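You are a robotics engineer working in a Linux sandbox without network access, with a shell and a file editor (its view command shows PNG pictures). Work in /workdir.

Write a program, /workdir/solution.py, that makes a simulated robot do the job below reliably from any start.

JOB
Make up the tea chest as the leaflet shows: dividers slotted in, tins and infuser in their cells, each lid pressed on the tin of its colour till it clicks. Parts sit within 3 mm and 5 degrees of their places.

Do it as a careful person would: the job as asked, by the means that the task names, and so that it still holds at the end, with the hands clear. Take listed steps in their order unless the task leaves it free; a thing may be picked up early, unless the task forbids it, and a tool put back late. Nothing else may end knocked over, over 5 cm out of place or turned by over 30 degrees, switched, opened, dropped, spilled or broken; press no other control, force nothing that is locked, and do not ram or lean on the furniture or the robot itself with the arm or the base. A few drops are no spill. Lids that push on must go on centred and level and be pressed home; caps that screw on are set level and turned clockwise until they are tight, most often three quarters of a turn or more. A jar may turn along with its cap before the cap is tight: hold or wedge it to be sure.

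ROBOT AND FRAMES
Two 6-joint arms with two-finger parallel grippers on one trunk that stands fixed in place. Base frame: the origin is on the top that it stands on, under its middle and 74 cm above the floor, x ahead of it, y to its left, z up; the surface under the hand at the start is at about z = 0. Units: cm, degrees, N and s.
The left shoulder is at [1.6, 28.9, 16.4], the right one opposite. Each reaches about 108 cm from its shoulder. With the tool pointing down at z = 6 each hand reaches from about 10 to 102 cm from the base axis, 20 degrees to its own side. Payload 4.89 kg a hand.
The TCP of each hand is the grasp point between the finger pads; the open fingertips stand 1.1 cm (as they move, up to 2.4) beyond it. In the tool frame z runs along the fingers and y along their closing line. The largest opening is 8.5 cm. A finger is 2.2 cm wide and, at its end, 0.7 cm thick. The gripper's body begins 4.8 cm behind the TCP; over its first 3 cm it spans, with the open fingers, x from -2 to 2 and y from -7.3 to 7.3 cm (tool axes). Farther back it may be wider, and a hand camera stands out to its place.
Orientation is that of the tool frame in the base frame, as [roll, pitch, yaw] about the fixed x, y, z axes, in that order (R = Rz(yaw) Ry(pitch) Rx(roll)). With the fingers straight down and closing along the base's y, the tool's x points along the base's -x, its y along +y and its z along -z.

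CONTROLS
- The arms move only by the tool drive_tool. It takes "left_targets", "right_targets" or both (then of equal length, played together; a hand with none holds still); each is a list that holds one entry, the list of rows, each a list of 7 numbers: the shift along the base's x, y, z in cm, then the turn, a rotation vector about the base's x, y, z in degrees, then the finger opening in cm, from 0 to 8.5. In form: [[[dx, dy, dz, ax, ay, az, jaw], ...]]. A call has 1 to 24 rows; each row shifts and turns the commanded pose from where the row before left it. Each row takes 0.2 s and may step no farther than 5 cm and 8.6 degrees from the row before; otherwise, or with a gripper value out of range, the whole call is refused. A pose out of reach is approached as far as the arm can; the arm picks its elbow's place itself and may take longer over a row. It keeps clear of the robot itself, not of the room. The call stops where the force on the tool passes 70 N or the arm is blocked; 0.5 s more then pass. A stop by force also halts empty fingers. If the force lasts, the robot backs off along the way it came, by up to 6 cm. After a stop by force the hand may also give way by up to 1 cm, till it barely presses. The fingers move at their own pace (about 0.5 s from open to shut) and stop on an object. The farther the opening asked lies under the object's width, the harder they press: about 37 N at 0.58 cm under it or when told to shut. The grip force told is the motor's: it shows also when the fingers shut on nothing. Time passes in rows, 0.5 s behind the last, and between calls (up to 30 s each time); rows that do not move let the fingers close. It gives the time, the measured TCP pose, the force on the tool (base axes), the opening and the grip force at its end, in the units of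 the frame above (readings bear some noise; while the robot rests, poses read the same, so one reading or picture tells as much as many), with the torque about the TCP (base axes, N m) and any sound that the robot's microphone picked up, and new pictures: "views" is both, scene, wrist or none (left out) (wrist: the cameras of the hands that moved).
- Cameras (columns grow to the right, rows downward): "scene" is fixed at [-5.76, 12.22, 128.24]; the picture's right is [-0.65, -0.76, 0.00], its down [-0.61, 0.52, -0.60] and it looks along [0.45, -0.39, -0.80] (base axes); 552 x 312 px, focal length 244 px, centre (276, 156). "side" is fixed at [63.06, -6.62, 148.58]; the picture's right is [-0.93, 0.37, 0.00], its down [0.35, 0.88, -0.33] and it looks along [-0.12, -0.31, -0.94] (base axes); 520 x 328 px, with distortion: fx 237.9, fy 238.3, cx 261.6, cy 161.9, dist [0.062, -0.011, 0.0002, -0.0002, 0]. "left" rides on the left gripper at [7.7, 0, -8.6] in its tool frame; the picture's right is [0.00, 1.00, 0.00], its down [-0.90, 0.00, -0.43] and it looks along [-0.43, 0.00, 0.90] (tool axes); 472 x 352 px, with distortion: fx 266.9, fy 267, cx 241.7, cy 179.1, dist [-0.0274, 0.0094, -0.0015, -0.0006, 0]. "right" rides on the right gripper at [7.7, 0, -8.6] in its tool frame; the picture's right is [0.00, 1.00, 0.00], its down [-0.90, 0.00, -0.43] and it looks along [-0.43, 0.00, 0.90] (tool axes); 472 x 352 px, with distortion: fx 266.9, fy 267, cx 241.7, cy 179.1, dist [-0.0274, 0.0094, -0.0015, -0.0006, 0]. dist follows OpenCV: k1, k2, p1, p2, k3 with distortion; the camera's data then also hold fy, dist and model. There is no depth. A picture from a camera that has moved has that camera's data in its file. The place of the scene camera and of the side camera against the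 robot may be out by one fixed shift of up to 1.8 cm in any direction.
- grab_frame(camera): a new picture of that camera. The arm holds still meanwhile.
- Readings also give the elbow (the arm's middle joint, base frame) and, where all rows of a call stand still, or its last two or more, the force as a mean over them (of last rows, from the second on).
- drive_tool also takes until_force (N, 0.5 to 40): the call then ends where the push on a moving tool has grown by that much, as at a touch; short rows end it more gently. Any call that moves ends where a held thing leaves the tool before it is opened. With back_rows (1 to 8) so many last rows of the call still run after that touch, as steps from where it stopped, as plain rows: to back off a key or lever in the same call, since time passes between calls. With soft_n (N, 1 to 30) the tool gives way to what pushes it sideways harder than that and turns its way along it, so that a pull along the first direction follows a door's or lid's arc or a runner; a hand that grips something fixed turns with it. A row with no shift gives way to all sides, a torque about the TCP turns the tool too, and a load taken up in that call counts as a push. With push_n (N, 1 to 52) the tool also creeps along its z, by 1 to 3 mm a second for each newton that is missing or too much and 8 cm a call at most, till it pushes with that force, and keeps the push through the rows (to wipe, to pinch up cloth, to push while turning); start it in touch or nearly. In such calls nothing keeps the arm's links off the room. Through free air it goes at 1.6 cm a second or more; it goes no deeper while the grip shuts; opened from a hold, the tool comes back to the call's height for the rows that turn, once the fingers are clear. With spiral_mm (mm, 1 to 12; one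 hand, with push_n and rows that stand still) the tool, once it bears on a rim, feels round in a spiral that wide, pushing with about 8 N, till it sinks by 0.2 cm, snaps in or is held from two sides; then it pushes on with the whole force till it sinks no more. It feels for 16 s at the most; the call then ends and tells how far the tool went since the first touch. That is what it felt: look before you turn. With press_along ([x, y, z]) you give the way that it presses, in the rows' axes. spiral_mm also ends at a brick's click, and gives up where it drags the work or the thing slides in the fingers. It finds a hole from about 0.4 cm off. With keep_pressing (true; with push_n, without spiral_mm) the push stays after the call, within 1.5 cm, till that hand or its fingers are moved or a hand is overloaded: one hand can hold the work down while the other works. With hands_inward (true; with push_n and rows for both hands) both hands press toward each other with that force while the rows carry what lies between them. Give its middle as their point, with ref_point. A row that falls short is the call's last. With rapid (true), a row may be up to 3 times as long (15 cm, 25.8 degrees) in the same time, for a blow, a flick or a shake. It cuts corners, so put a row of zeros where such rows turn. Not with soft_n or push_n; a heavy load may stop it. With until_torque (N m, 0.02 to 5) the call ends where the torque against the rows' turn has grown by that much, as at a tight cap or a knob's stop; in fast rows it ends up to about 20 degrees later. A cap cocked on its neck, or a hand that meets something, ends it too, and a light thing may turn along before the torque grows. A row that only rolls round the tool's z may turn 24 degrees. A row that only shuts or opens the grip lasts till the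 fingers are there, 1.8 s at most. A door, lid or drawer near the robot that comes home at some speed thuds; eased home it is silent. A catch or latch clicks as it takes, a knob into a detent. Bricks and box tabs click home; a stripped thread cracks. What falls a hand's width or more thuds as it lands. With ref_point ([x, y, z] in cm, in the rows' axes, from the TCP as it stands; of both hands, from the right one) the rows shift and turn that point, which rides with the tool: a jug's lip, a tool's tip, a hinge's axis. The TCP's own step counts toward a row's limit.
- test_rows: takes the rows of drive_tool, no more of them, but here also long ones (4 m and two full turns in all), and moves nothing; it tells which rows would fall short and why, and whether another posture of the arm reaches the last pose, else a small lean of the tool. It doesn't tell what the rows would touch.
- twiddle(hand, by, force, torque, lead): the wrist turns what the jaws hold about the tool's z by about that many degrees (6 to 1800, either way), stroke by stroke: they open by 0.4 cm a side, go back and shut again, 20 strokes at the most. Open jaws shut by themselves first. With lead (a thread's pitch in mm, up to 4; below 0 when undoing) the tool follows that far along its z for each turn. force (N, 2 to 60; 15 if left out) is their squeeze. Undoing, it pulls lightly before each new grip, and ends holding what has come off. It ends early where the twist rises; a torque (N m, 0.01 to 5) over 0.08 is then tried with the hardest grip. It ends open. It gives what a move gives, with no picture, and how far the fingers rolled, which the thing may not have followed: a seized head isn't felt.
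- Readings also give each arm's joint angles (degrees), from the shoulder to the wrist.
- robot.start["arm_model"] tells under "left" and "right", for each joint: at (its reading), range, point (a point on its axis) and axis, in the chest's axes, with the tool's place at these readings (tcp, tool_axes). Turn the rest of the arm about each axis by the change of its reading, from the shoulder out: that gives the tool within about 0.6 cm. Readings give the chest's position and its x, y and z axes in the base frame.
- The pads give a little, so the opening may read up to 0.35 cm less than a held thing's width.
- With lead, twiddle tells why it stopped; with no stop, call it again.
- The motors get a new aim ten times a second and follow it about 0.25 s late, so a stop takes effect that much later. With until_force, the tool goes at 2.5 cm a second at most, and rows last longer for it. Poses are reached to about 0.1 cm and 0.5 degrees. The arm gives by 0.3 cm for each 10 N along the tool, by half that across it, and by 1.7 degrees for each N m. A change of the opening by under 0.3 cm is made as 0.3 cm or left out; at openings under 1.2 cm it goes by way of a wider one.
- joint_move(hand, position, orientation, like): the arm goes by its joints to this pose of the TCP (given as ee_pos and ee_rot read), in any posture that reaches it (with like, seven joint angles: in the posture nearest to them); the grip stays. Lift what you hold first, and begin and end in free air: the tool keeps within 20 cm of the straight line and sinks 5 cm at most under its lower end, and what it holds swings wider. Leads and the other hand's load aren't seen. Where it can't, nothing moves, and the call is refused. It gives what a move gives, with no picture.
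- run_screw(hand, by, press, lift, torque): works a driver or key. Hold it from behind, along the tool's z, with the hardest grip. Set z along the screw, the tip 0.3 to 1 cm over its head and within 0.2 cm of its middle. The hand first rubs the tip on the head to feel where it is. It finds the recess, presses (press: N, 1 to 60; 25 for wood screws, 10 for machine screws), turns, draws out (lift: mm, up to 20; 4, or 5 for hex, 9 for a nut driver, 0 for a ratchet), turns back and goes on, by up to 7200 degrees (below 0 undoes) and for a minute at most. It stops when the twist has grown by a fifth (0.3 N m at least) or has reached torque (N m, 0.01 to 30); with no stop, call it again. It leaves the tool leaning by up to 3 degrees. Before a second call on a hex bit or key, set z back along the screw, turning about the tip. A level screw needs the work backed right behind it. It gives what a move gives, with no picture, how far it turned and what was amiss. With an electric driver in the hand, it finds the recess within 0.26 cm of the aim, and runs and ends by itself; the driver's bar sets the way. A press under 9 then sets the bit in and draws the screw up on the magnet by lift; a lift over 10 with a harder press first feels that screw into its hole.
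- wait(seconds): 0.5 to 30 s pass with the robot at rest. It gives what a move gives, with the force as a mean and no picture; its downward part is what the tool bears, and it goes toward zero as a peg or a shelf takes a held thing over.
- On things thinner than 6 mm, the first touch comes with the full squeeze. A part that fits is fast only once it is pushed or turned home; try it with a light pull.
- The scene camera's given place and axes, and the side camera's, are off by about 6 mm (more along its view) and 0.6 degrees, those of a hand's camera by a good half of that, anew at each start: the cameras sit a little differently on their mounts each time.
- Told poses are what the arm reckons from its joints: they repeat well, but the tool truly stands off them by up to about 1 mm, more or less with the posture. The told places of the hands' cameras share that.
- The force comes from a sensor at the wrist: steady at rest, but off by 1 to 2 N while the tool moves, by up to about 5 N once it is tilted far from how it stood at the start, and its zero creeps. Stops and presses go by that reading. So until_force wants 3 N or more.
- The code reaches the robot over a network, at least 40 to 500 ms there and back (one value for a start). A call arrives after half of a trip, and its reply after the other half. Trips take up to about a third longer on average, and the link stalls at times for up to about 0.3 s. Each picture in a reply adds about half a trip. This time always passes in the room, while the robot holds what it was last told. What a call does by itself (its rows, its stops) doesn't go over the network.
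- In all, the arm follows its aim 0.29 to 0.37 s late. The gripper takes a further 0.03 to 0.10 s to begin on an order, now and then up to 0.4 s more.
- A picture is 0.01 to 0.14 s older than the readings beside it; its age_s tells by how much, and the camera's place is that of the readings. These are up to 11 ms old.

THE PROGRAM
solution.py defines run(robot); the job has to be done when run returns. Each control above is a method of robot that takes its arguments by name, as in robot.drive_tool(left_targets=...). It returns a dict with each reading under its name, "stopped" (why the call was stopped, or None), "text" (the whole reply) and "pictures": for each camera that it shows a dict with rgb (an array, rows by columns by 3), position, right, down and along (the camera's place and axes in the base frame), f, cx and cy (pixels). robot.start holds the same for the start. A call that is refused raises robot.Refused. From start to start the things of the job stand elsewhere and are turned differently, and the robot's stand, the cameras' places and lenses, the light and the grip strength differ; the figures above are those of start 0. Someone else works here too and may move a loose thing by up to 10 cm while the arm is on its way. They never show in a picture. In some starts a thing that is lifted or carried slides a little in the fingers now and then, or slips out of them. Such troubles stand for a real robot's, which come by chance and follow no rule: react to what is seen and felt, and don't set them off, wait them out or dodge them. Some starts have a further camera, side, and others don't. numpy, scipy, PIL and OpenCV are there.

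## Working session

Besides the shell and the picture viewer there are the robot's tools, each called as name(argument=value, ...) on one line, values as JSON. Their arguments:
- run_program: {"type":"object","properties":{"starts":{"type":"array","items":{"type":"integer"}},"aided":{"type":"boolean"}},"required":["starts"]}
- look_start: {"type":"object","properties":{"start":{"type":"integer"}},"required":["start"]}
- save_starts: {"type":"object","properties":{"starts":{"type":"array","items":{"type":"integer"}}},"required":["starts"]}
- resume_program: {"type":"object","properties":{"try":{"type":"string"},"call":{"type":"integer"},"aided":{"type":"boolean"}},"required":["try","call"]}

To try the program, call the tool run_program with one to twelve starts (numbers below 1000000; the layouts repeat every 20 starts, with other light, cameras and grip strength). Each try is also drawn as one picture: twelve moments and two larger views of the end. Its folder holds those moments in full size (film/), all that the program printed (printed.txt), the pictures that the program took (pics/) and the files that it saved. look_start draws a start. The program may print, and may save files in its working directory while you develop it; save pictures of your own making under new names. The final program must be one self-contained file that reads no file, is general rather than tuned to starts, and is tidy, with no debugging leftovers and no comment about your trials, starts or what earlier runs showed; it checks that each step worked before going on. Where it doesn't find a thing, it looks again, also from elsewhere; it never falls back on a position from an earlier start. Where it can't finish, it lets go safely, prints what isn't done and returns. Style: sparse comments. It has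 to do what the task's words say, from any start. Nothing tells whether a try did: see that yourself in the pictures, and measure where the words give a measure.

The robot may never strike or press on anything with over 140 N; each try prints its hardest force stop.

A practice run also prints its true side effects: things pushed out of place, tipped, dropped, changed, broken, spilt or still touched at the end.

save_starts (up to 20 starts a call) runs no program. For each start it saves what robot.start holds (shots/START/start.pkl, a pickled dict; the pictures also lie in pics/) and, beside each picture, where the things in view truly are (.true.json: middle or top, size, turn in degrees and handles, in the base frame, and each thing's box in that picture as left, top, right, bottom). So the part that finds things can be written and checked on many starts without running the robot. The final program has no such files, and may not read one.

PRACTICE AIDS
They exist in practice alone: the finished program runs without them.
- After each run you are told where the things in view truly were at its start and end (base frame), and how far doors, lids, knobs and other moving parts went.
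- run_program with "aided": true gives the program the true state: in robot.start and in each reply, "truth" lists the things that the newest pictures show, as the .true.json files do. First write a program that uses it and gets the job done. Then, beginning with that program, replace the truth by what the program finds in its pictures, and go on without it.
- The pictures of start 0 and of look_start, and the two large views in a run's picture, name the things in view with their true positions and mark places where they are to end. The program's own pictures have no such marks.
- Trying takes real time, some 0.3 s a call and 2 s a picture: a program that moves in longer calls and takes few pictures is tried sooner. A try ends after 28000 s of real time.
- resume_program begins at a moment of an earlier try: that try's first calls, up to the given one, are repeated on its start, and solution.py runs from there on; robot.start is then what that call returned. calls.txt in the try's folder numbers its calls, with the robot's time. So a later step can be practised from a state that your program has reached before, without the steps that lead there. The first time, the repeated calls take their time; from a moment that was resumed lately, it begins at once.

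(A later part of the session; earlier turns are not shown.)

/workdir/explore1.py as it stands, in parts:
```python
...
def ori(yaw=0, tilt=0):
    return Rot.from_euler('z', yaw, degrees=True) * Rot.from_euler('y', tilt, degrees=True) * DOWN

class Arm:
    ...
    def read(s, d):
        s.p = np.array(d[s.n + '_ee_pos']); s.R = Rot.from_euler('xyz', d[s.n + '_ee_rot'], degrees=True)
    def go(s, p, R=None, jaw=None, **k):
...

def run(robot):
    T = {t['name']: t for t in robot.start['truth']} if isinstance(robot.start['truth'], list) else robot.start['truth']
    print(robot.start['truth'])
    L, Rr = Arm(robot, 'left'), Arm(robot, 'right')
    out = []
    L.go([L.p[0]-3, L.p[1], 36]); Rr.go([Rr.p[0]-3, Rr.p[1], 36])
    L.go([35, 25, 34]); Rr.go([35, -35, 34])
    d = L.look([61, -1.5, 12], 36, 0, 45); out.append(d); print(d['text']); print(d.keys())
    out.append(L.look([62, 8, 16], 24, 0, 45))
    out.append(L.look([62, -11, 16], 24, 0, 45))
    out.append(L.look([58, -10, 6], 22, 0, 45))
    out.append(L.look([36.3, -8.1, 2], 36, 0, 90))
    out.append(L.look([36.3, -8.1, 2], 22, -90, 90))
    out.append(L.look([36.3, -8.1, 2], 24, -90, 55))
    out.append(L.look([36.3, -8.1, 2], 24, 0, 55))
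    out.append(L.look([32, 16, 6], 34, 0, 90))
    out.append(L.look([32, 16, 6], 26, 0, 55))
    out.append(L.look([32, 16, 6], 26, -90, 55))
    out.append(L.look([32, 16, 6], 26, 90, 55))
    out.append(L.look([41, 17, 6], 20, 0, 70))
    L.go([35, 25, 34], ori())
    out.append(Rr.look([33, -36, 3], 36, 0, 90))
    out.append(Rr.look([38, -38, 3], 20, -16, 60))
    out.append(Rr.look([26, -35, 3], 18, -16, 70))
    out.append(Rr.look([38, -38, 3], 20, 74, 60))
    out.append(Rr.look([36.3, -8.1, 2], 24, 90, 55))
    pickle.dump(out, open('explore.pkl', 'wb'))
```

```bash
cd /workdir; head -58 runs/003_start0/printed.txt | cut -c1-700
```

```text
['Refused', 'start']
left to [61.24  8.3  36.  ] got [61.24  8.31 36.  ] [-180.0, 0.1, -180.0] None 1.4 [19.4, 19.5, 0.0, 65.0, 84.6, 90.0, 19.5]
right to [ 46.43 -37.07  36.  ] got [ 46.42 -37.08  36.02] [-180.0, 0.1, -180.0] None 2.6 [-12.3, -14.6, 0.0, 100.6, 86.1, 90.0, -12.3]
left to [35 30 30] got [34.95 29.96 29.95] [-179.8, 0.2, 180.0] None 5.2 [-2.9, -29.5, 0.0, 118.5, 89.1, 89.8, -2.9]
right to [ 35 -35  22] got [ 35.07 -35.    21.97] [-180.0, 0.0, -180.0] None 7.1 [-13.1, -31.1, 0.0, 130.8, 99.8, 90.0, -13.1]
TEST right [21.3, -37, 4.5] 0 0 {'stopped': None, 'text': "right hand would fall short: row 1, 2 (row 1: the arm would meet the robot's body; short by 1.0 cm and 0.0 degrees; no clear posture reaches the last pose from here; it does with the tool turned by [-21.0, 21.0, 0.0] degrees about the base axes)", 'right hand would fall short': "row 1, 2 (row 1: the arm would meet the robot's body; short by 1.0 cm and 0.0 degrees; no clear posture reaches the last pose from here; it does with the tool turned by [-21.0, 21.0, 0.0] degrees about the base axes)"}
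TEST right [21.3, -37, 4.5] -90 0 {'stopped': None, 'text': "right hand would fall short: row 1, 2 (row 1: the arm would meet the robot's body; short by 1.5 cm and 10.0 degrees; no clear posture reaches the last pose from here; it does with the tool turned by [-15.0, 0.0, 0.0] degrees about the base axes)", 'right hand would fall short': "row 1, 2 (row 1: the arm would meet the robot's body; short by 1.5 cm and 10.0 degrees; no clear posture reaches the last pose from here; it does with the tool turned by [-15.0, 0.0, 0.0] degrees about the base axes)"}
TEST right [21.3, -37, 4.5] 90 0 {'stopped': None, 'text': "right hand would fall short: row 1, 2 (row 1: the arm would meet the robot's body; short by 2.2 cm and 14.0 degrees; no clear posture reaches the last pose from here; it does with the tool turned by [-15.0, 0.0, 0.0] degrees about the base axes)", 'right hand would fall short': "row 1, 2 (row 1: the arm would meet the robot's body; short by 2.2 cm and 14.0 degrees; no clear posture reaches the last pose from here; it does with the tool turned by [-15.0, 0.0, 0.0] degrees about the base axes)"}
TEST right [21.3, -37, 4.5] 170 0 {'stopped': None, 'text': 'right hand would fall short: row 1, 2 (row 1: joint 6 at its end (1 is at the shoulder); short by 2.1 cm and 25.0 degrees; no clear posture reaches the last pose from here; it does with the tool turned by [-15.0, 3.0, 0.0] degrees about the base axes)', 'right hand would fall short': 'row 1, 2 (row 1: joint 6 at its end (1 is at the shoulder); short by 2.1 cm and 25.0 degrees; no clear posture reaches the last pose from here; it does with the tool turned by [-15.0, 3.0, 0.0] degrees about the base axes)'}
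TEST right [20.8, -44.2, 4.5] 0 0 {'stopped': None, 'text': "right hand would fall short: row 1, 2 (row 1: the arm would meet the robot's body; short by 6.0 cm and 0.0 degrees; no clear posture reaches the last pose from here; it does with the tool turned by [-21.0, 21.0, 0.0] degrees about the base axes)", 'right hand would fall short': "row 1, 2 (row 1: the arm would meet the robot's body; short by 6.0 cm and 0.0 degrees; no clear posture reaches the last pose from here; it does with the tool turned by [-21.0, 21.0, 0.0] degrees about the base axes)"}
TEST right [20.8, -44.2, 4.5] -90 0 {'stopped': None, 'text': "right hand would fall short: row 1, 2 (row 1: the arm would meet the robot's body; short by 5.9 cm and 32.0 degrees; no clear posture reaches the last pose from here)", 'right hand would fall short': "row 1, 2 (row 1: the arm would meet the robot's body; short by 5.9 cm and 32.0 degrees; no clear posture reaches the last pose from here)"}
TEST right [20.8, -44.2, 4.5] 90 0 {'stopped': None, 'text': "right hand would fall short: row 1, 2 (row 1: the arm would meet the robot's body; short by 5.9 cm and 31.0 degrees; no clear posture reaches the last pose from here)", 'right hand would fall short': "row 1, 2 (row 1: the arm would meet the robot's body; short by 5.9 cm and 31.0 degrees; no clear posture reaches the last pose from here)"}
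TEST right [20.8, -44.2, 4.5] 170 0 {'stopped': None, 'text': "right hand would fall short: row 1, 2 (row 1: the arm would meet the robot's body; short by 5.9 cm and 59.0 degrees; no clear posture reaches the last pose from here; it does with the tool turned by [-30.0, 5.0, 0.0] degrees about the base axes)", 'right hand would fall short': "row 1, 2 (row 1: the arm would meet the robot's body; short by 5.9 cm and 59.0 degrees; no clear posture reaches the last pose from here; it does with the tool turned by [-30.0, 5.0, 0.0] degrees about the base axes)"}
TEST right [26, -42.3, 4.5] 0 0 {'stopped': None, 'text': "right hand would fall short: row 1, 2 (row 1: the arm would meet the robot's body; short by 0.5 cm and 0.0 degrees; no clear posture reaches the last pose from here; it does with the tool turned by [-11.0, 11.0, 0.0] degrees about the base axes)", 'right hand would fall short': "row 1, 2 (row 1: the arm would meet the robot's body; short by 0.5 cm and 0.0 degrees; no clear posture reaches the last pose from here; it does with the tool turned by [-11.0, 11.0, 0.0] degrees about the base axes)"}
TEST right [26, -42.3, 4.5] -90 0 {'stopped': None, 'text': "right hand would fall short: row 1, 2 (row 1: the arm would meet the robot's body; short by 0.4 cm and 3.0 degrees; no clear posture reaches the last pose from here; it does with the tool turned by [0.0, 15.0, 0.0] degrees about the base axes)", 'right hand would fall short': "row 1, 2 (row 1: the arm would meet the robot's body; short by 0.4 cm and 3.0 degrees; no clear posture reaches the last pose from here; it does with the tool turned by [0.0, 15.0, 0.0] degrees about the base axes)"}
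TEST right [26, -42.3, 4.5] 90 0 {'stopped': None, 'text': "right hand would fall short: row 1, 2 (row 1: the arm would meet the robot's body; short by 0.4 cm and 3.0 degrees; no clear posture reaches the last pose from here; it does with the tool turned by [-11.0, 11.0, 0.0] degrees about the base axes)", 'right hand would fall short': "row 1, 2 (row 1: the arm would meet the robot's body; short by 0.4 cm and 3.0 degrees; no clear posture reaches the last pose from here; it does with the tool turned by [-11.0, 11.0, 0.0] degrees about the base axes)"}
TEST right [26, -42.3, 4.5] 170 0 {'stopped': None, 'text': 'right hand would fall short: row 1, 2 (row 1: joint 6 at its end (1 is at the shoulder); short by 2.1 cm and 30.0 degrees; no clear posture reaches the last pose from here; it does with the tool turned by [-12.0, -9.0, 0.0] degrees about the base axes)', 'right hand would fall short': 'row 1, 2 (row 1: joint 6 at its end (1 is at the shoulder); short by 2.1 cm and 30.0 degrees; no clear posture reaches the last pose from here; it does with the tool turned by [-12.0, -9.0, 0.0] degrees about the base axes)'}
TEST right [23.4, -29.7, 4.5] 0 0 {'stopped': None, 'text': "right hand would fall short: row 2 (row 2: the arm would meet the robot's body; short by 7.2 cm and 0.0 degrees; no clear posture reaches the last pose from here; it does with the tool turned by [-15.0, 0.0, 0.0] degrees about the base axes)", 'right hand would fall short': "row 2 (row 2: the arm would meet the robot's body; short by 7.2 cm and 0.0 degrees; no clear posture reaches the last pose from here; it does with the tool turned by [-15.0, 0.0, 0.0] degrees about the base axes)"}
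TEST right [23.4, -29.7, 4.5] -90 0 {'stopped': None, 'text': "right hand would fall short: row 2 (row 2: the arm would meet the robot's body; short by 1.8 cm and 0.0 degrees; no clear posture reaches the last pose from here; it does with the tool turned by [0.0, 15.0, 0.0] degrees about the base axes)", 'right hand would fall short': "row 2 (row 2: the arm would meet the robot's body; short by 1.8 cm and 0.0 degrees; no clear posture reaches the last pose from here; it does with the tool turned by [0.0, 15.0, 0.0] degrees about the base axes)"}
TEST right [23.4, -29.7, 4.5] 90 0 {'stopped': None, 'text': "right hand would fall short: row 2 (row 2: the arm would meet the robot's body; short by 1.8 cm and 0.0 degrees; no clear posture reaches the last pose from here; it does with the tool turned by [-15.0, 0.0, 0.0] degrees about the base axes)", 'right hand would fall short': "row 2 (row 2: the arm would meet the robot's body; short by 1.8 cm and 0.0 degrees; no clear posture reaches the last pose from here; it does with the tool turned by [-15.0, 0.0, 0.0] degrees about the base axes)"}
TEST right [23.4, -29.7, 4.5] 170 0 {'stopped': None, 'text': "right hand would fall short: row 2 (row 2: the arm would meet the robot's body; short by 1.8 cm and 0.0 degrees; no clear posture reaches the last pose from here; it does with the tool turned by [-3.0, -15.0, 0.0] degrees about the base axes)", 'right hand would fall short': "row 2 (row 2: the arm would meet the robot's body; short by 1.8 cm and 0.0 degrees; no clear posture reaches the last pose from here; it does with the tool turned by [-3.0, -15.0, 0.0] degrees about the base axes)"}
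TEST left [21.3, -37, 4.5] 0 0 {'stopped': None, 'text': 'left hand would fall short: row 1, 2 (row 1: the arm would meet the other arm; short by 13.0 cm and 0.0 degrees; no clear posture reaches the last pose from here)', 'left hand would fall short': 'row 1, 2 (row 1: the arm would meet the other arm; short by 13.0 cm and 0.0 degrees; no clear posture reaches the last pose from here)'}
TEST left [21.3, -37, 4.5] -90 0 {'stopped': None, 'text': 'left hand would fall short: row 1, 2 (row 1: the arm would meet the other arm; short by 13.0 cm and 17.0 degrees; no clear posture reaches the last pose from here)', 'left hand would fall short': 'row 1, 2 (row 1: the arm would meet the other arm; short by 13.0 cm and 17.0 degrees; no clear posture reaches the last pose from here)'}
TEST left [20.8, -44.2, 4.5] 0 0 {'stopped': None, 'text': 'left hand would fall short: row 1, 2 (row 1: the arm would meet the other arm; short by 20.2 cm and 0.0 degrees; no clear posture reaches the last pose from here)', 'left hand would fall short': 'row 1, 2 (row 1: the arm would meet the other arm; short by 20.2 cm and 0.0 degrees; no clear posture reaches the last pose from here)'}
TEST left [20.8, -44.2, 4.5] -90 0 {'stopped': None, 'text': 'left hand would fall short: row 1, 2 (row 1: the arm would meet the other arm; short by 20.2 cm and 25.0 degrees; no clear posture reaches the last pose from here)', 'left hand would fall short': 'row 1, 2 (row 1: the arm would meet the other arm; short by 20.2 cm and 25.0 degrees; no clear posture reaches the last pose from here)'}
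TEST left [23, 35, 9] 0 0 {'stopped': None, 'text': "left hand would fall short: row 2 (row 2: the arm would meet the robot's body; short by 5.8 cm and 0.0 degrees; no clear posture reaches the last pose from here; it does with the tool turned by [0.0, 15.0, 0.0] degrees about the base axes)", 'left hand would fall short': "row 2 (row 2: the arm would meet the robot's body; short by 5.8 cm and 0.0 degrees; no clear posture reaches the last pose from here; it does with the tool turned by [0.0, 15.0, 0.0] degrees about the base axes)"}
TEST left [23, 35, 9] -90 0 {'stopped': None, 'text': "left hand would fall short: row 2 (row 2: the arm would meet the robot's body; short by 12.6 cm and 0.0 degrees; no clear posture reaches the last pose from here; it does with the tool turned by [11.0, 11.0, 0.0] degrees about the base axes)", 'left hand would fall short': "row 2 (row 2: the arm would meet the robot's body; short by 12.6 cm and 0.0 degrees; no clear posture reaches the last pose from here; it does with the tool turned by [11.0, 11.0, 0.0] degrees about the base axes)"}
right to [ 40 -55  12] got [ 39.97 -54.91  12.1 ] [179.8, -0.1, -180.0] None 13.1 [-42.6, -12.0, 0.0, 135.5, 123.3, 89.9, -42.6]
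right to [ 40 -58   4] got [ 39.98 -58.04   4.  ] [179.9, 0.0, -180.0] None 14.5 [-46.2, 1.0, 0.0, 140.5, 141.4, 90.0, -46.2]
8.5 stopped in row 22 (right hand): the force on the tool changed by as much as was asked; the commanded pose now lies on the row's line, as far along as the tool got [40.03, -58.06, 1.07] [-0.2, 0.0, 1.3] 8.52 21.0
8.5 None [40.03, -58.05, 1.08] [-0.1, 0.2, 1.2] 8.52 22.2
right to [ 40 -58   4] got [ 39.92 -57.98   4.  ] [-179.8, 0.3, 180.0] None 23.2 [-46.2, 0.7, 0.0, 141.0, 142.0, 89.9, -46.2]
7 stopped in row 19 (right hand): the force on the tool changed by as much as was asked; the commanded pose now lies on the row's line, as far along as the tool got [39.98, -58.01, 1.63] [0.0, 0.2, 1.3] 7.0 29.1
7 None [39.98, -58.01, 1.63] [-0.3, 0.7, 1.3] 7.0 30.3
right to [ 40 -58   4] got [ 39.92 -57.96   4.02] [-179.8, -0.2, 180.0] None 31.3 [-46.0, 0.9, 0.0, 140.6, 141.6, 90.2, -46.0]
5.3 stopped in row 16 (right hand): the force on the tool changed by as much as was asked; the commanded pose now lies on the row's line, as far along as the tool got [39.95, -57.99, 2.02] [0.1, 0.4, 1.3] 5.32 36.6
5.3 None [39.95, -57.99, 2.02] [0.0, 0.4, 1.0] 5.32 37.8
right to [ 40 -58   4] got [ 40.01 -58.04   4.05] [-179.8, -0.1, -180.0] None 38.8 [-46.0, 0.9, 0.0, 140.5, 141.5, 90.2, -46.0]
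4.1 stopped in row 14 (right hand): the force on the tool changed by as much as was asked; the commanded pose now lies on the row's line, as far along as the tool got [39.98, -58.01, 2.23] [-0.1, 0.4, 1.4] 4.11 43.8
4.1 None [39.98, -58.01, 2.23] [-0.3, 0.3, 1.1] 4.11 44.9
right to [ 40 -58   4] got [ 40.08 -57.99   3.98] [-179.8, 0.0, -180.0] None 46.0 [-45.9, 1.1, 0.0, 140.5, 141.7, 90.1, -45.9]
2 stopped in row 13 (right hand): the force on the tool changed by as much as was asked; the commanded pose now lies on the row's line, as far along as the tool got [40.09, -57.97, 2.41] [0.3, 0.1, 1.7] 2.01 50.7
2 None [40.09, -57.97, 2.41] [0.3, 0.5, 1.5] 2.01 51.9
right to [ 40 -58   4] got [ 39.94 -57.99   3.96] [179.7, 0.3, 180.0] None 53.5 [-46.4, 0.9, 0.0, 140.8, 141.6, 89.6, -46.4]
0.5 stopped in row 13 (right hand): the force on the tool changed by as much as was asked; the commanded pose now lies on the row's line, as far along as the tool got [39.95, -57.99, 2.39] [0.0, 0.0, 0.9] 0.44 58.3
0.5 None [39.95, -57.99, 2.39] [-0.3, 0.3, 0.5] 0.44 59.5
clock: 59.5
left_ee_pos: [34.99, 29.98, 29.97]
left_ee_rot: [180.0, 0.1, -180.0]
left_wrist_force: [0.1, 0.2, 0.1]
left_mean force: [0.22, 0.3, 0.08]
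left_moment: [-0.03, 0.04, -0.01]
left_gripper_width: 8.52
left_grasp_force: 0.0
left_joint angles: [-2.8, -29.4, 0.0, 118.3, 89.0, 90.0, -2.8]
left_elbow: [-14.81, 40.3, 53.42]
right_ee_pos: [39.95, -57.99, 2.39]
right_ee_rot: [179.7, 0.3, 180.0]
```

```bash
cd /workdir; cat > dev0.py <<'E'
import numpy as np, cv2, pickle
class Cam:
    def __init__(s,p):
        s.o=np.array(p['position'],float); s.R=np.array([p['right'],p['down'],p['along']],float)
        s.f,s.fy,s.cx,s.cy=p['f'],p.get('fy',p['f']),p['cx'],p['cy']; s.d=np.array(p.get('dist',np.zeros(5))); s.rgb=p['rgb']
    def proj(s,P):
        q=(np.asarray(P,float)-s.o)@s.R.T; x=q[...,0]/q[...,2]; y=q[...,1]/q[...,2]; r=x*x+y*y
        k1,k2,p1,p2,k3=s.d; g=1+r*(k1+r*(k2+r*k3))
        return np.stack([s.f*(x*g+2*p1*x*y+p2*(r+2*x*x))+s.cx, s.fy*(y*g+p1*(r+2*y*y)+2*p2*x*y)+s.cy],-1)
def ortho(c,o,ex,ey,hw,hh,ppc):
    u,v=np.meshgrid(np.arange(-hw,hw,1/ppc),np.arange(-hh,hh,1/ppc))
    P=np.array(o)+u[...,None]*np.array(ex)+v[...,None]*np.array(ey)
    m=c.proj(P).astype(np.float32)
    return cv2.remap(c.rgb[:,:,::-1],m[...,0],m[...,1],cv2.INTER_CUBIC)
def grid(im,hw,hh,ppc):
    im=im.copy()
    for x in range(-int(hw),int(hw)+1):
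        for y in range(-int(hh),int(hh)+1):
            cv2.circle(im,(int((x+hw)*ppc),int((y+hh)*ppc)),1,(255,255,0),-1)
    return im
E
python3 - <<'E'
from dev0 import *
o=pickle.load(open('runs/002_start0/explore.pkl','rb'))
C=[Cam(list(d['pictures'].values())[0]) for d in o]
a=ortho(C[5],[36.3,-8.1,4.8],[1,0,0],[0,-1,0],11,8,70)
a=(255*(a/255.)**0.6).astype(np.uint8)
cv2.imwrite('v/o.png',grid(a,11,8,70))
print(o[5]['truth'][0], o[5]['pictures']['left'].keys())
E
tail -42 runs/003_start0/printed.txt | head -5 | cut -c1-600
```

```text
{'name': 'wooden tea chest', 'centre': [36.3, -8.1, 2.4], 'size': [19.6, 13.5, 4.8], 'yaw': 0.0, 'tilt': 0, 'foot_top_z': [0.0, 4.8]} dict_keys(['position', 'right', 'down', 'along', 'f', 'cx', 'cy', 'fy', 'dist', 'model', 'age_s', 'rgb'])
still [39.98, -54.96, 19.96] [-179.9, -0.1, 180.0] 65.9
step [40.05, -55.02, 19.96] [-179.9, -0.1, 180.0] 66.9
step [40.04, -55.02, 19.96] [-179.9, -0.1, 180.0] 68.0
step [40.04, -55.02, 19.96] [-179.9, -0.1, 180.0] 69.0
step [40.11, -54.94, 19.97] [-179.9, -0.1, -179.5] 70.1
```

View /workdir/v/o.png

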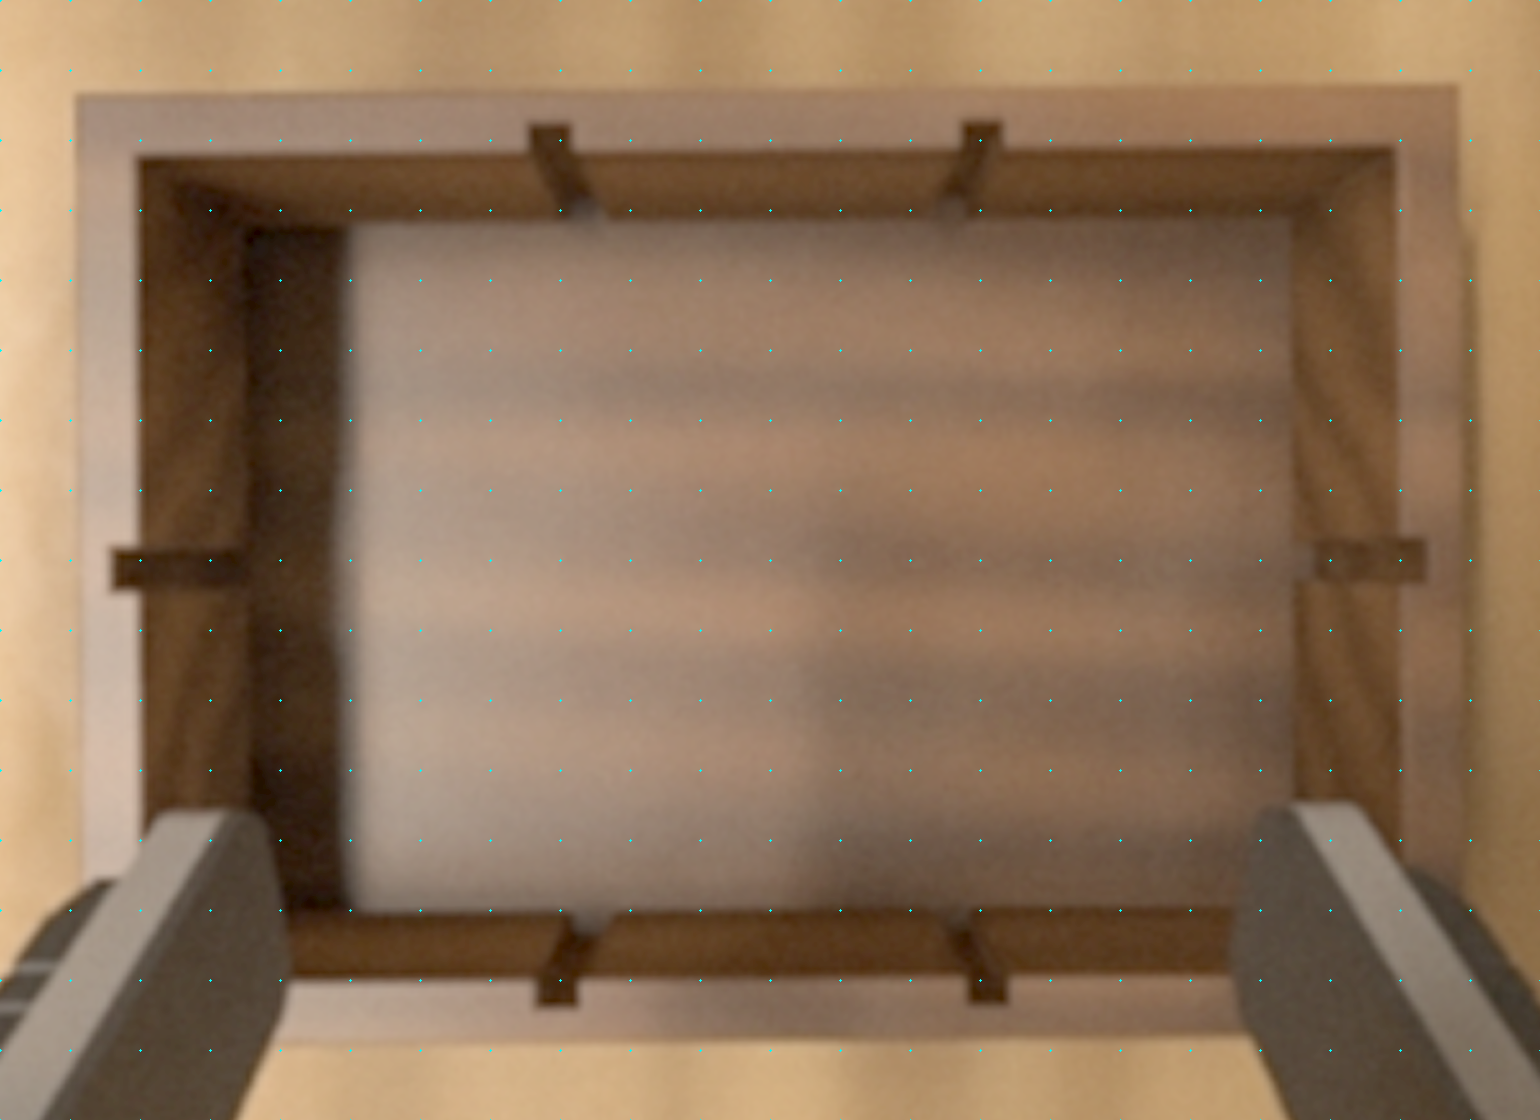

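```bash
cd /workdir; python3 - <<'E'
s=open('explore1.py').read()
s=s[:s.index('def run(')]
s+='''
def run(robot):
    L, Rr = Arm(robot, 'left'), Arm(robot, 'right')
    Rr.go([Rr.p[0]-3, Rr.p[1], 36]); Rr.go([36, -12, 14], ori(-20))
    log=[]
    def st(tag, rows):
        d = robot.drive_tool(right_targets=[[list(map(float,r))+[8.5] for r in rows]])
        log.append((tag, rows, d['right_ee_pos'], d['right_ee_rot'], d['right_joint angles']))
    st('rest', [[0]*6]*3)
    for i in range(20): st('yaw+', [[0,0,0,0,0,0.1]])
    for i in range(20): st('yaw-', [[0,0,0,0,0,-0.1]])
    for i in range(16): st('x+', [[0.02,0,0,0,0,0]])
    for i in range(16): st('x-', [[-0.02,0,0,0,0,0]])
    for i in range(8): st('back yaw', [[0,0,0,0,0,3],[0]*6,[0]*6,[0,0,0,0,0,-3+0.1],[0]*6,[0]*6,[0]*6])
    for i in range(8): st('back yaw2', [[0,0,0,0,0,-3],[0]*6,[0]*6,[0,0,0,0,0,3-0.1],[0]*6,[0]*6,[0]*6])
    for i in range(8): st('up', [[0,0,3,0,0,0],[0]*6,[0]*6,[0.02,0,-3,0,0,0],[0]*6,[0]*6,[0]*6])
    for i in range(20): st('down', [[0,0,-0.1,0,0,0]])
    pickle.dump(log, open('log.pkl','wb'))
'''
open('solution.py','w').write(s)
E
```

```text
(no output)
```

run_program(starts=[0], aided=true)

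```text
start 0: the program ran to its end; ended at 155 s after 119 calls; force stops 0; side effects: none; picture: runs/004_start0/film.png
truly, at the start (base frame, cm): wooden tea chest middle [36.3, -8.1, 2.4], turned 0.0 degrees; long divider middle [43.6, -39.7, 2.8], turned -106.0 degrees; short divider middle [33.1, -36.6, 2.8], turned -106.0 degrees; short divider middle [38.3, -38.1, 2.8], turned -106.0 degrees; red tea tin middle [23.9, 10.6, 5.8], turned -85.0 degrees; blue tea tin middle [32.0, 21.3, 5.8], turned -85.0 degrees; green tea tin middle [41.8, 12.1, 5.8], turned -85.0 degrees; yellow tea tin middle [32.8, 11.3, 5.8], turned -85.0 degrees; purple tea tin middle [23.0, 20.6, 5.8], turned -85.0 degrees; tea infuser middle [41.0, 22.1, 5.5], turned -85.0 degrees; red tin lid middle [26.0, -42.3, 2.8], turned -106.0 degrees; blue tin lid middle [23.4, -29.7, 2.8], turned -106.0 degrees; green tin lid middle [30.2, -27.9, 2.8], turned -106.0 degrees; yellow tin lid middle [21.3, -37.0, 2.8], turned -106.0 degrees; purple tin lid middle [28.1, -35.1, 2.8], turned -106.0 degrees; tea chest leaflet middle [64.6, -1.5, 13.3], turned -92.0 degrees
truly, at the end (base frame, cm): wooden tea chest middle [36.3, -8.1, 2.4], turned 0.0 degrees; long divider middle [43.6, -39.7, 2.8], turned -106.0 degrees; short divider middle [33.1, -36.6, 2.8], turned -106.0 degrees; short divider middle [38.3, -38.1, 2.8], turned -106.0 degrees; red tea tin middle [23.9, 10.6, 5.8], turned -85.0 degrees; blue tea tin middle [32.0, 21.3, 5.8], turned -85.0 degrees; green tea tin middle [41.8, 12.1, 5.8], turned -85.0 degrees; yellow tea tin middle [32.8, 11.3, 5.8], turned -85.0 degrees; purple tea tin middle [23.0, 20.6, 5.8], turned -85.0 degrees; tea infuser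 middle [41.0, 22.1, 5.5], turned -85.0 degrees; red tin lid middle [26.0, -42.3, 2.8], turned -106.0 degrees; blue tin lid middle [23.4, -29.7, 2.8], turned -106.0 degrees; green tin lid middle [30.2, -27.9, 2.8], turned -106.0 degrees; yellow tin lid middle [21.3, -37.0, 2.8], turned -106.0 degrees; purple tin lid middle [28.1, -35.1, 2.8], turned -106.0 degrees; tea chest leaflet middle [64.6, -1.5, 13.3], turned -92.0 degrees
right to [ 46.43 -37.07  36.  ] got [ 46.41 -37.05  36.04] [-180.0, 0.1, -180.0] None 1.2 [-12.2, -14.6, 0.0, 100.6, 86.1, 90.0, -12.2]
right to [ 36 -12  14] got [ 35.95 -12.    13.98] [-179.9, -0.1, 160.0] None 3.8 [26.6, -4.2, 0.0, 125.9, 121.6, 90.0, 46.6]
```

```bash
cd /workdir; python3 - <<'E'
import pickle,numpy as np,glob
log=pickle.load(open(sorted(glob.glob('runs/*/log.pkl'))[-1],'rb'))
c=np.zeros(6)
for tag,rows,p,r,j in log:
    c+=np.sum(rows,0)
    print(tag, 'x%.2f z%.1f a%.1f|'%(c[0],c[2],c[5]), '%.2f %.2f %.2f|%.1f %.1f %.1f|'%(p[0]-36-c[0],p[1]+12,p[2]-14-c[2],(r[0]%360)-180,r[1],r[2]-160-c[5]), *[j[i] for i in (0,1,3,4,5,6)])
E
```

```text
rest x0.00 z0.0 a0.0| -0.04 -0.02 -0.02|-0.1 -0.2 0.0| 26.5 -4.3 125.9 121.6 89.8 46.4
yaw+ x0.00 z0.0 a0.1| -0.04 -0.02 -0.02|-0.1 -0.2 -0.1| 26.5 -4.2 125.9 121.6 89.8 46.4
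yaw+ x0.00 z0.0 a0.2| -0.04 -0.02 -0.02|-0.1 -0.2 -0.2| 26.5 -4.3 125.9 121.6 89.8 46.4
yaw+ x0.00 z0.0 a0.3| -0.04 -0.02 -0.02|-0.1 -0.2 -0.3| 26.5 -4.3 125.9 121.6 89.8 46.4
yaw+ x0.00 z0.0 a0.4| 0.03 -0.09 -0.06|-0.1 -0.2 0.1| 26.3 -4.2 125.9 121.6 89.8 45.8
yaw+ x0.00 z0.0 a0.5| 0.03 -0.09 -0.06|-0.1 -0.2 0.0| 26.4 -4.2 125.9 121.6 89.8 45.8
yaw+ x0.00 z0.0 a0.6| 0.03 -0.09 -0.06|-0.1 -0.2 -0.1| 26.4 -4.2 125.9 121.6 89.8 45.8
yaw+ x0.00 z0.0 a0.7| 0.03 -0.09 -0.06|-0.1 -0.2 -0.2| 26.4 -4.2 125.9 121.6 89.8 45.8
yaw+ x0.00 z0.0 a0.8| 0.02 -0.09 -0.06|-0.1 -0.2 -0.3| 26.4 -4.2 125.9 121.6 89.8 45.8
yaw+ x0.00 z0.0 a0.9| 0.03 -0.09 -0.06|-0.1 -0.2 0.1| 26.4 -4.2 125.9 121.6 89.8 45.3
yaw+ x0.00 z0.0 a1.0| 0.03 -0.09 -0.06|-0.1 -0.2 0.0| 26.4 -4.2 125.9 121.6 89.8 45.3
yaw+ x0.00 z0.0 a1.1| 0.03 -0.09 -0.06|-0.1 -0.2 -0.1| 26.4 -4.2 125.9 121.6 89.8 45.3
yaw+ x0.00 z0.0 a1.2| 0.03 -0.09 -0.06|-0.1 -0.2 -0.2| 26.4 -4.2 125.9 121.6 89.8 45.3
yaw+ x0.00 z0.0 a1.3| 0.03 -0.09 -0.06|-0.1 -0.2 -0.3| 26.4 -4.2 125.9 121.6 89.8 45.3
yaw+ x0.00 z0.0 a1.4| 0.03 -0.09 -0.06|-0.1 -0.2 0.2| 26.4 -4.2 125.9 121.6 89.8 44.8
yaw+ x0.00 z0.0 a1.5| 0.03 -0.09 -0.06|-0.1 -0.2 -0.0| 26.4 -4.2 125.9 121.6 89.8 44.8
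yaw+ x0.00 z0.0 a1.6| 0.03 -0.09 -0.06|-0.1 -0.2 -0.1| 26.4 -4.2 125.9 121.6 89.8 44.8
yaw+ x0.00 z0.0 a1.7| 0.03 -0.09 -0.06|-0.1 -0.2 -0.2| 26.4 -4.2 125.9 121.6 89.8 44.8
yaw+ x0.00 z0.0 a1.8| 0.03 -0.09 -0.06|-0.1 -0.2 -0.3| 26.4 -4.2 125.9 121.6 89.8 44.8
yaw+ x0.00 z0.0 a1.9| 0.03 -0.09 -0.06|-0.1 -0.2 0.1| 26.4 -4.2 125.9 121.6 89.8 44.3
yaw+ x0.00 z0.0 a2.0| 0.03 -0.09 -0.06|-0.1 -0.2 -0.0| 26.4 -4.2 125.9 121.6 89.8 44.3
yaw- x0.00 z0.0 a1.9| 0.03 -0.09 -0.06|-0.1 -0.2 0.1| 26.4 -4.2 125.9 121.6 89.8 44.3
yaw- x0.00 z0.0 a1.8| 0.03 -0.09 -0.06|-0.1 -0.2 0.2| 26.4 -4.2 125.9 121.6 89.8 44.3
yaw- x0.00 z0.0 a1.7| 0.03 -0.09 -0.06|-0.1 -0.2 0.3| 26.4 -4.2 125.9 121.6 89.8 44.3
yaw- x0.00 z0.0 a1.6| 0.03 -0.09 -0.07|-0.1 -0.2 -0.1| 26.4 -4.2 125.9 121.6 89.8 44.8
yaw- x0.00 z0.0 a1.5| 0.03 -0.09 -0.07|-0.1 -0.2 0.0| 26.4 -4.2 125.9 121.6 89.8 44.8
yaw- x0.00 z0.0 a1.4| 0.03 -0.09 -0.07|-0.1 -0.2 0.1| 26.4 -4.2 125.9 121.6 89.8 44.8
yaw- x0.00 z0.0 a1.3| 0.03 -0.09 -0.07|-0.1 -0.2 0.2| 26.4 -4.2 125.9 121.6 89.8 44.8
yaw- x0.00 z0.0 a1.2| 0.03 -0.09 -0.07|-0.1 -0.2 0.3| 26.4 -4.2 125.9 121.6 89.8 44.8
yaw- x0.00 z0.0 a1.1| 0.03 -0.09 -0.07|-0.1 -0.2 -0.1| 26.4 -4.2 125.9 121.6 89.8 45.3
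yaw- x0.00 z0.0 a1.0| 0.03 -0.09 -0.07|-0.1 -0.2 0.0| 26.4 -4.2 125.9 121.6 89.8 45.3
yaw- x0.00 z0.0 a0.9| 0.03 -0.09 -0.07|-0.1 -0.2 0.1| 26.4 -4.2 125.9 121.6 89.8 45.3
yaw- x0.00 z0.0 a0.8| 0.03 -0.09 -0.07|-0.1 -0.2 0.2| 26.4 -4.2 125.9 121.6 89.8 45.3
yaw- x0.00 z0.0 a0.7| 0.03 -0.09 -0.07|-0.1 -0.2 0.3| 26.4 -4.2 125.9 121.6 89.8 45.3
yaw- x0.00 z0.0 a0.6| 0.03 -0.09 -0.07|-0.1 -0.2 -0.1| 26.4 -4.2 125.9 121.6 89.8 45.8
yaw- x0.00 z0.0 a0.5| 0.03 -0.09 -0.07|-0.1 -0.2 0.0| 26.4 -4.2 125.9 121.6 89.8 45.8
yaw- x0.00 z0.0 a0.4| 0.03 -0.09 -0.07|-0.1 -0.2 0.1| 26.4 -4.2 125.9 121.6 89.8 45.8
yaw- x0.00 z0.0 a0.3| 0.03 -0.09 -0.07|-0.1 -0.2 0.2| 26.3 -4.2 125.9 121.6 89.8 45.8
yaw- x0.00 z0.0 a0.2| 0.03 -0.09 -0.07|-0.1 -0.2 0.3| 26.3 -4.2 125.9 121.6 89.8 45.8
yaw- x0.00 z0.0 a0.1| 0.03 -0.09 -0.07|-0.1 -0.2 -0.1| 26.3 -4.2 125.9 121.6 89.8 46.3
yaw- x0.00 z0.0 a-0.0| 0.03 -0.09 -0.07|-0.1 -0.2 0.0| 26.3 -4.2 125.9 121.6 89.8 46.3
x+ x0.02 z0.0 a-0.0| 0.01 -0.09 -0.07|-0.1 -0.2 0.0| 26.3 -4.2 125.9 121.6 89.8 46.3
x+ x0.04 z0.0 a-0.0| -0.01 -0.09 -0.07|-0.1 -0.2 0.0| 26.3 -4.2 125.9 121.6 89.8 46.3
x+ x0.06 z0.0 a-0.0| -0.03 -0.09 -0.07|-0.1 -0.2 0.0| 26.3 -4.2 125.9 121.6 89.8 46.3
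x+ x0.08 z0.0 a-0.0| -0.05 -0.09 -0.07|-0.1 -0.2 0.0| 26.3 -4.2 125.9 121.6 89.8 46.3
x+ x0.10 z0.0 a-0.0| -0.01 0.03 -0.05|-0.1 -0.2 0.0| 26.4 -4.1 125.8 121.6 89.8 46.4
x+ x0.12 z0.0 a-0.0| 0.03 -0.07 -0.05|-0.1 -0.2 0.0| 26.3 -4.1 125.8 121.7 89.8 46.2
x+ x0.14 z0.0 a-0.0| 0.01 -0.07 -0.05|-0.1 -0.2 0.0| 26.3 -4.1 125.8 121.7 89.8 46.2
x+ x0.16 z0.0 a-0.0| -0.01 -0.07 -0.05|-0.1 -0.2 0.0| 26.3 -4.1 125.8 121.7 89.8 46.2
x+ x0.18 z0.0 a-0.0| -0.03 -0.07 -0.05|-0.1 -0.2 0.0| 26.3 -4.1 125.8 121.7 89.8 46.2
x+ x0.20 z0.0 a-0.0| -0.05 -0.07 -0.05|-0.1 -0.2 0.0| 26.3 -4.1 125.8 121.7 89.8 46.2
x+ x0.22 z0.0 a-0.0| -0.07 -0.07 -0.05|-0.1 -0.2 0.0| 26.3 -4.1 125.8 121.7 89.8 46.2
x+ x0.24 z0.0 a-0.0| 0.03 -0.07 -0.08|-0.1 -0.2 0.0| 26.2 -3.9 125.7 121.7 89.8 46.2
x+ x0.26 z0.0 a-0.0| -0.02 -0.07 -0.07|-0.1 -0.2 0.0| 26.2 -3.9 125.7 121.7 89.8 46.2
x+ x0.28 z0.0 a-0.0| -0.04 -0.07 -0.08|-0.1 -0.2 0.0| 26.2 -3.9 125.7 121.7 89.8 46.2
x+ x0.30 z0.0 a-0.0| -0.06 -0.07 -0.08|-0.1 -0.2 0.0| 26.2 -3.9 125.7 121.7 89.8 46.2
x+ x0.32 z0.0 a-0.0| -0.08 -0.07 -0.07|-0.1 -0.2 0.0| 26.2 -3.9 125.7 121.7 89.8 46.2
x- x0.30 z0.0 a-0.0| -0.06 -0.07 -0.07|-0.1 -0.2 0.0| 26.2 -3.9 125.7 121.7 89.8 46.2
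x- x0.28 z0.0 a-0.0| -0.04 -0.07 -0.07|-0.1 -0.2 0.0| 26.2 -3.9 125.7 121.7 89.8 46.2
x- x0.26 z0.0 a-0.0| -0.02 -0.07 -0.08|-0.1 -0.2 0.0| 26.2 -3.9 125.7 121.7 89.8 46.2
x- x0.24 z0.0 a-0.0| 0.00 -0.07 -0.08|-0.1 -0.2 0.0| 26.2 -3.9 125.7 121.7 89.8 46.2
x- x0.22 z0.0 a-0.0| 0.02 -0.07 -0.07|-0.1 -0.2 0.0| 26.2 -3.9 125.7 121.7 89.8 46.2
x- x0.20 z0.0 a-0.0| 0.04 -0.07 -0.07|-0.1 -0.2 0.0| 26.2 -3.9 125.7 121.7 89.8 46.2
x- x0.18 z0.0 a-0.0| 0.06 -0.07 -0.07|-0.1 -0.2 0.0| 26.2 -3.9 125.7 121.7 89.8 46.2
x- x0.16 z0.0 a-0.0| -0.02 -0.06 -0.04|-0.1 -0.2 0.0| 26.3 -4.1 125.8 121.7 89.8 46.2
x- x0.14 z0.0 a-0.0| 0.00 -0.06 -0.05|-0.1 -0.2 0.0| 26.3 -4.0 125.8 121.7 89.8 46.2
x- x0.12 z0.0 a-0.0| 0.02 -0.06 -0.05|-0.1 -0.2 0.0| 26.3 -4.0 125.8 121.7 89.8 46.2
x- x0.10 z0.0 a-0.0| 0.04 -0.07 -0.05|-0.1 -0.2 0.0| 26.3 -4.0 125.8 121.7 89.8 46.2
x- x0.08 z0.0 a-0.0| 0.06 -0.06 -0.05|-0.1 -0.2 0.0| 26.3 -4.0 125.8 121.7 89.8 46.2
x- x0.06 z0.0 a-0.0| 0.02 -0.01 -0.06|-0.1 -0.2 0.0| 26.4 -4.1 125.8 121.7 89.8 46.4
x- x0.04 z0.0 a-0.0| -0.01 -0.09 -0.06|-0.1 -0.2 0.0| 26.3 -4.2 126.0 121.7 89.8 46.3
x- x0.02 z0.0 a-0.0| 0.00 -0.08 -0.07|-0.1 -0.2 0.0| 26.4 -4.2 126.0 121.7 89.8 46.3
x- x-0.00 z0.0 a-0.0| 0.02 -0.08 -0.07|-0.1 -0.2 0.0| 26.4 -4.2 126.0 121.7 89.8 46.3
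back yaw x-0.00 z0.0 a0.1| 0.03 -0.09 -0.08|-0.1 -0.2 0.2| 26.3 -4.2 126.0 121.7 89.8 46.0
back yaw x-0.00 z0.0 a0.2| 0.03 -0.09 -0.06|-0.1 -0.2 0.1| 26.3 -4.2 126.0 121.7 89.8 46.0
back yaw x-0.00 z0.0 a0.3| 0.03 -0.08 -0.07|-0.1 -0.2 0.2| 26.3 -4.2 126.0 121.7 89.8 45.8
back yaw x-0.00 z0.0 a0.4| 0.03 -0.08 -0.07|-0.1 -0.2 0.1| 26.3 -4.2 126.0 121.7 89.8 45.8
back yaw x-0.00 z0.0 a0.5| 0.03 -0.08 -0.07|-0.1 -0.2 -0.0| 26.3 -4.2 126.0 121.7 89.8 45.8
back yaw x-0.00 z0.0 a0.6| 0.03 -0.08 -0.06|-0.1 -0.2 -0.1| 26.3 -4.2 126.0 121.7 89.7 45.8
back yaw x-0.00 z0.0 a0.7| 0.03 -0.08 -0.07|-0.1 -0.2 0.1| 26.3 -4.2 126.0 121.7 89.7 45.5
back yaw x-0.00 z0.0 a0.8| 0.03 -0.08 -0.07|-0.1 -0.2 0.2| 26.3 -4.2 126.0 121.7 89.7 45.4
back yaw2 x-0.00 z0.0 a0.7| 0.04 -0.08 -0.01|-0.1 -0.2 -0.0| 26.3 -4.3 125.9 121.6 89.7 45.6
back yaw2 x-0.00 z0.0 a0.6| 0.04 -0.08 -0.02|-0.2 -0.2 -0.2| 26.3 -4.2 125.9 121.6 89.7 45.9
back yaw2 x-0.00 z0.0 a0.5| 0.04 -0.07 -0.02|-0.2 -0.2 -0.1| 26.3 -4.2 125.9 121.6 89.7 45.9
back yaw2 x-0.00 z0.0 a0.4| 0.04 -0.07 -0.03|-0.2 -0.2 -0.3| 26.3 -4.2 125.9 121.7 89.7 46.2
back yaw2 x-0.00 z0.0 a0.3| 0.04 -0.07 -0.03|-0.2 -0.2 -0.1| 26.3 -4.2 125.9 121.7 89.7 46.1
back yaw2 x-0.00 z0.0 a0.2| 0.05 -0.07 -0.04|-0.2 -0.2 -0.0| 26.3 -4.2 125.9 121.7 89.7 46.1
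back yaw2 x-0.00 z0.0 a0.1| 0.05 -0.07 -0.05|-0.2 -0.2 0.1| 26.3 -4.2 126.0 121.7 89.7 46.2
back yaw2 x-0.00 z0.0 a-0.0| 0.05 -0.07 -0.05|-0.2 -0.2 0.1| 26.3 -4.2 126.0 121.7 89.7 46.2
up x0.02 z0.0 a-0.0| 0.00 -0.09 -0.01|-0.2 -0.2 0.1| 26.3 -4.3 126.0 121.6 89.7 46.2
up x0.04 z0.0 a-0.0| 0.01 -0.08 -0.03|-0.2 -0.2 0.1| 26.3 -4.2 126.0 121.7 89.7 46.2
up x0.06 z0.0 a-0.0| 0.00 -0.04 -0.04|-0.2 -0.2 0.1| 26.3 -4.2 125.9 121.7 89.7 46.2
up x0.08 z0.0 a-0.0| -0.04 -0.03 0.01|-0.2 -0.2 0.1| 26.3 -4.2 125.9 121.6 89.7 46.2
up x0.10 z0.0 a-0.0| -0.01 -0.08 -0.03|-0.2 -0.2 0.1| 26.2 -4.2 125.9 121.7 89.7 46.1
up x0.12 z0.0 a-0.0| -0.00 -0.07 0.00|-0.2 -0.2 0.1| 26.2 -4.2 125.9 121.6 89.7 46.1
up x0.14 z0.0 a-0.0| 0.02 -0.04 -0.02|-0.2 -0.2 0.1| 26.3 -4.1 125.8 121.7 89.7 46.1
up x0.16 z0.0 a-0.0| -0.02 -0.04 -0.02|-0.2 -0.2 0.1| 26.3 -4.1 125.8 121.7 89.7 46.1
down x0.16 z-0.1 a-0.0| -0.03 -0.03 -0.02|-0.2 -0.2 0.1| 26.3 -4.0 125.9 121.8 89.7 46.1
down x0.16 z-0.2 a-0.0| -0.02 -0.05 -0.02|-0.2 -0.2 0.1| 26.3 -3.9 126.0 122.0 89.7 46.1
down x0.16 z-0.3 a-0.0| -0.03 -0.06 -0.05|-0.2 -0.2 0.1| 26.3 -3.9 126.1 122.2 89.7 46.1
down x0.16 z-0.4 a-0.0| -0.02 -0.04 -0.05|-0.2 -0.2 0.1| 26.3 -3.8 126.2 122.4 89.7 46.1
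down x0.16 z-0.5 a-0.0| -0.02 -0.04 -0.04|-0.2 -0.2 0.1| 26.3 -3.7 126.3 122.6 89.7 46.1
down x0.16 z-0.6 a-0.0| -0.03 -0.06 -0.06|-0.2 -0.2 0.1| 26.3 -3.6 126.4 122.8 89.7 46.1
down x0.16 z-0.7 a-0.0| -0.03 -0.05 -0.07|-0.2 -0.2 0.1| 26.3 -3.5 126.5 123.0 89.7 46.1
down x0.16 z-0.8 a-0.0| -0.04 -0.05 -0.06|-0.2 -0.2 0.1| 26.3 -3.4 126.6 123.2 89.7 46.1
down x0.16 z-0.9 a-0.0| -0.04 -0.05 -0.06|-0.2 -0.2 0.1| 26.3 -3.3 126.7 123.4 89.7 46.1
down x0.16 z-1.0 a-0.0| -0.05 -0.07 -0.07|-0.2 -0.2 0.1| 26.3 -3.2 126.8 123.5 89.7 46.1
down x0.16 z-1.1 a-0.0| -0.05 -0.06 0.02|-0.2 -0.2 0.1| 26.3 -3.2 126.8 123.6 89.7 46.1
down x0.16 z-1.2 a-0.0| -0.03 -0.06 -0.05|-0.2 -0.2 0.1| 26.3 -3.0 127.0 123.9 89.7 46.1
down x0.16 z-1.3 a-0.0| -0.05 -0.07 -0.05|-0.2 -0.2 0.1| 26.3 -2.9 127.1 124.1 89.7 46.1
down x0.16 z-1.4 a-0.0| -0.03 -0.05 -0.08|-0.2 -0.2 0.1| 26.3 -2.8 127.1 124.3 89.7 46.1
down x0.16 z-1.5 a-0.0| -0.03 -0.05 0.02|-0.2 -0.2 0.1| 26.3 -2.8 127.2 124.3 89.7 46.1
down x0.16 z-1.6 a-0.0| -0.05 -0.07 0.03|-0.2 -0.2 0.1| 26.3 -2.7 127.2 124.5 89.7 46.1
down x0.16 z-1.7 a-0.0| -0.02 -0.06 -0.04|-0.2 -0.2 0.1| 26.3 -2.6 127.4 124.8 89.7 46.1
down x0.16 z-1.8 a-0.0| -0.06 -0.05 -0.07|-0.2 -0.2 0.1| 26.3 -2.5 127.5 125.0 89.7 46.1
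down x0.16 z-1.9 a-0.0| -0.02 -0.06 -0.06|-0.2 -0.2 0.1| 26.3 -2.4 127.6 125.2 89.7 46.1
down x0.16 z-2.0 a-0.0| -0.04 -0.09 -0.05|-0.2 -0.2 0.1| 26.3 -2.2 127.7 125.4 89.7 46.1
```

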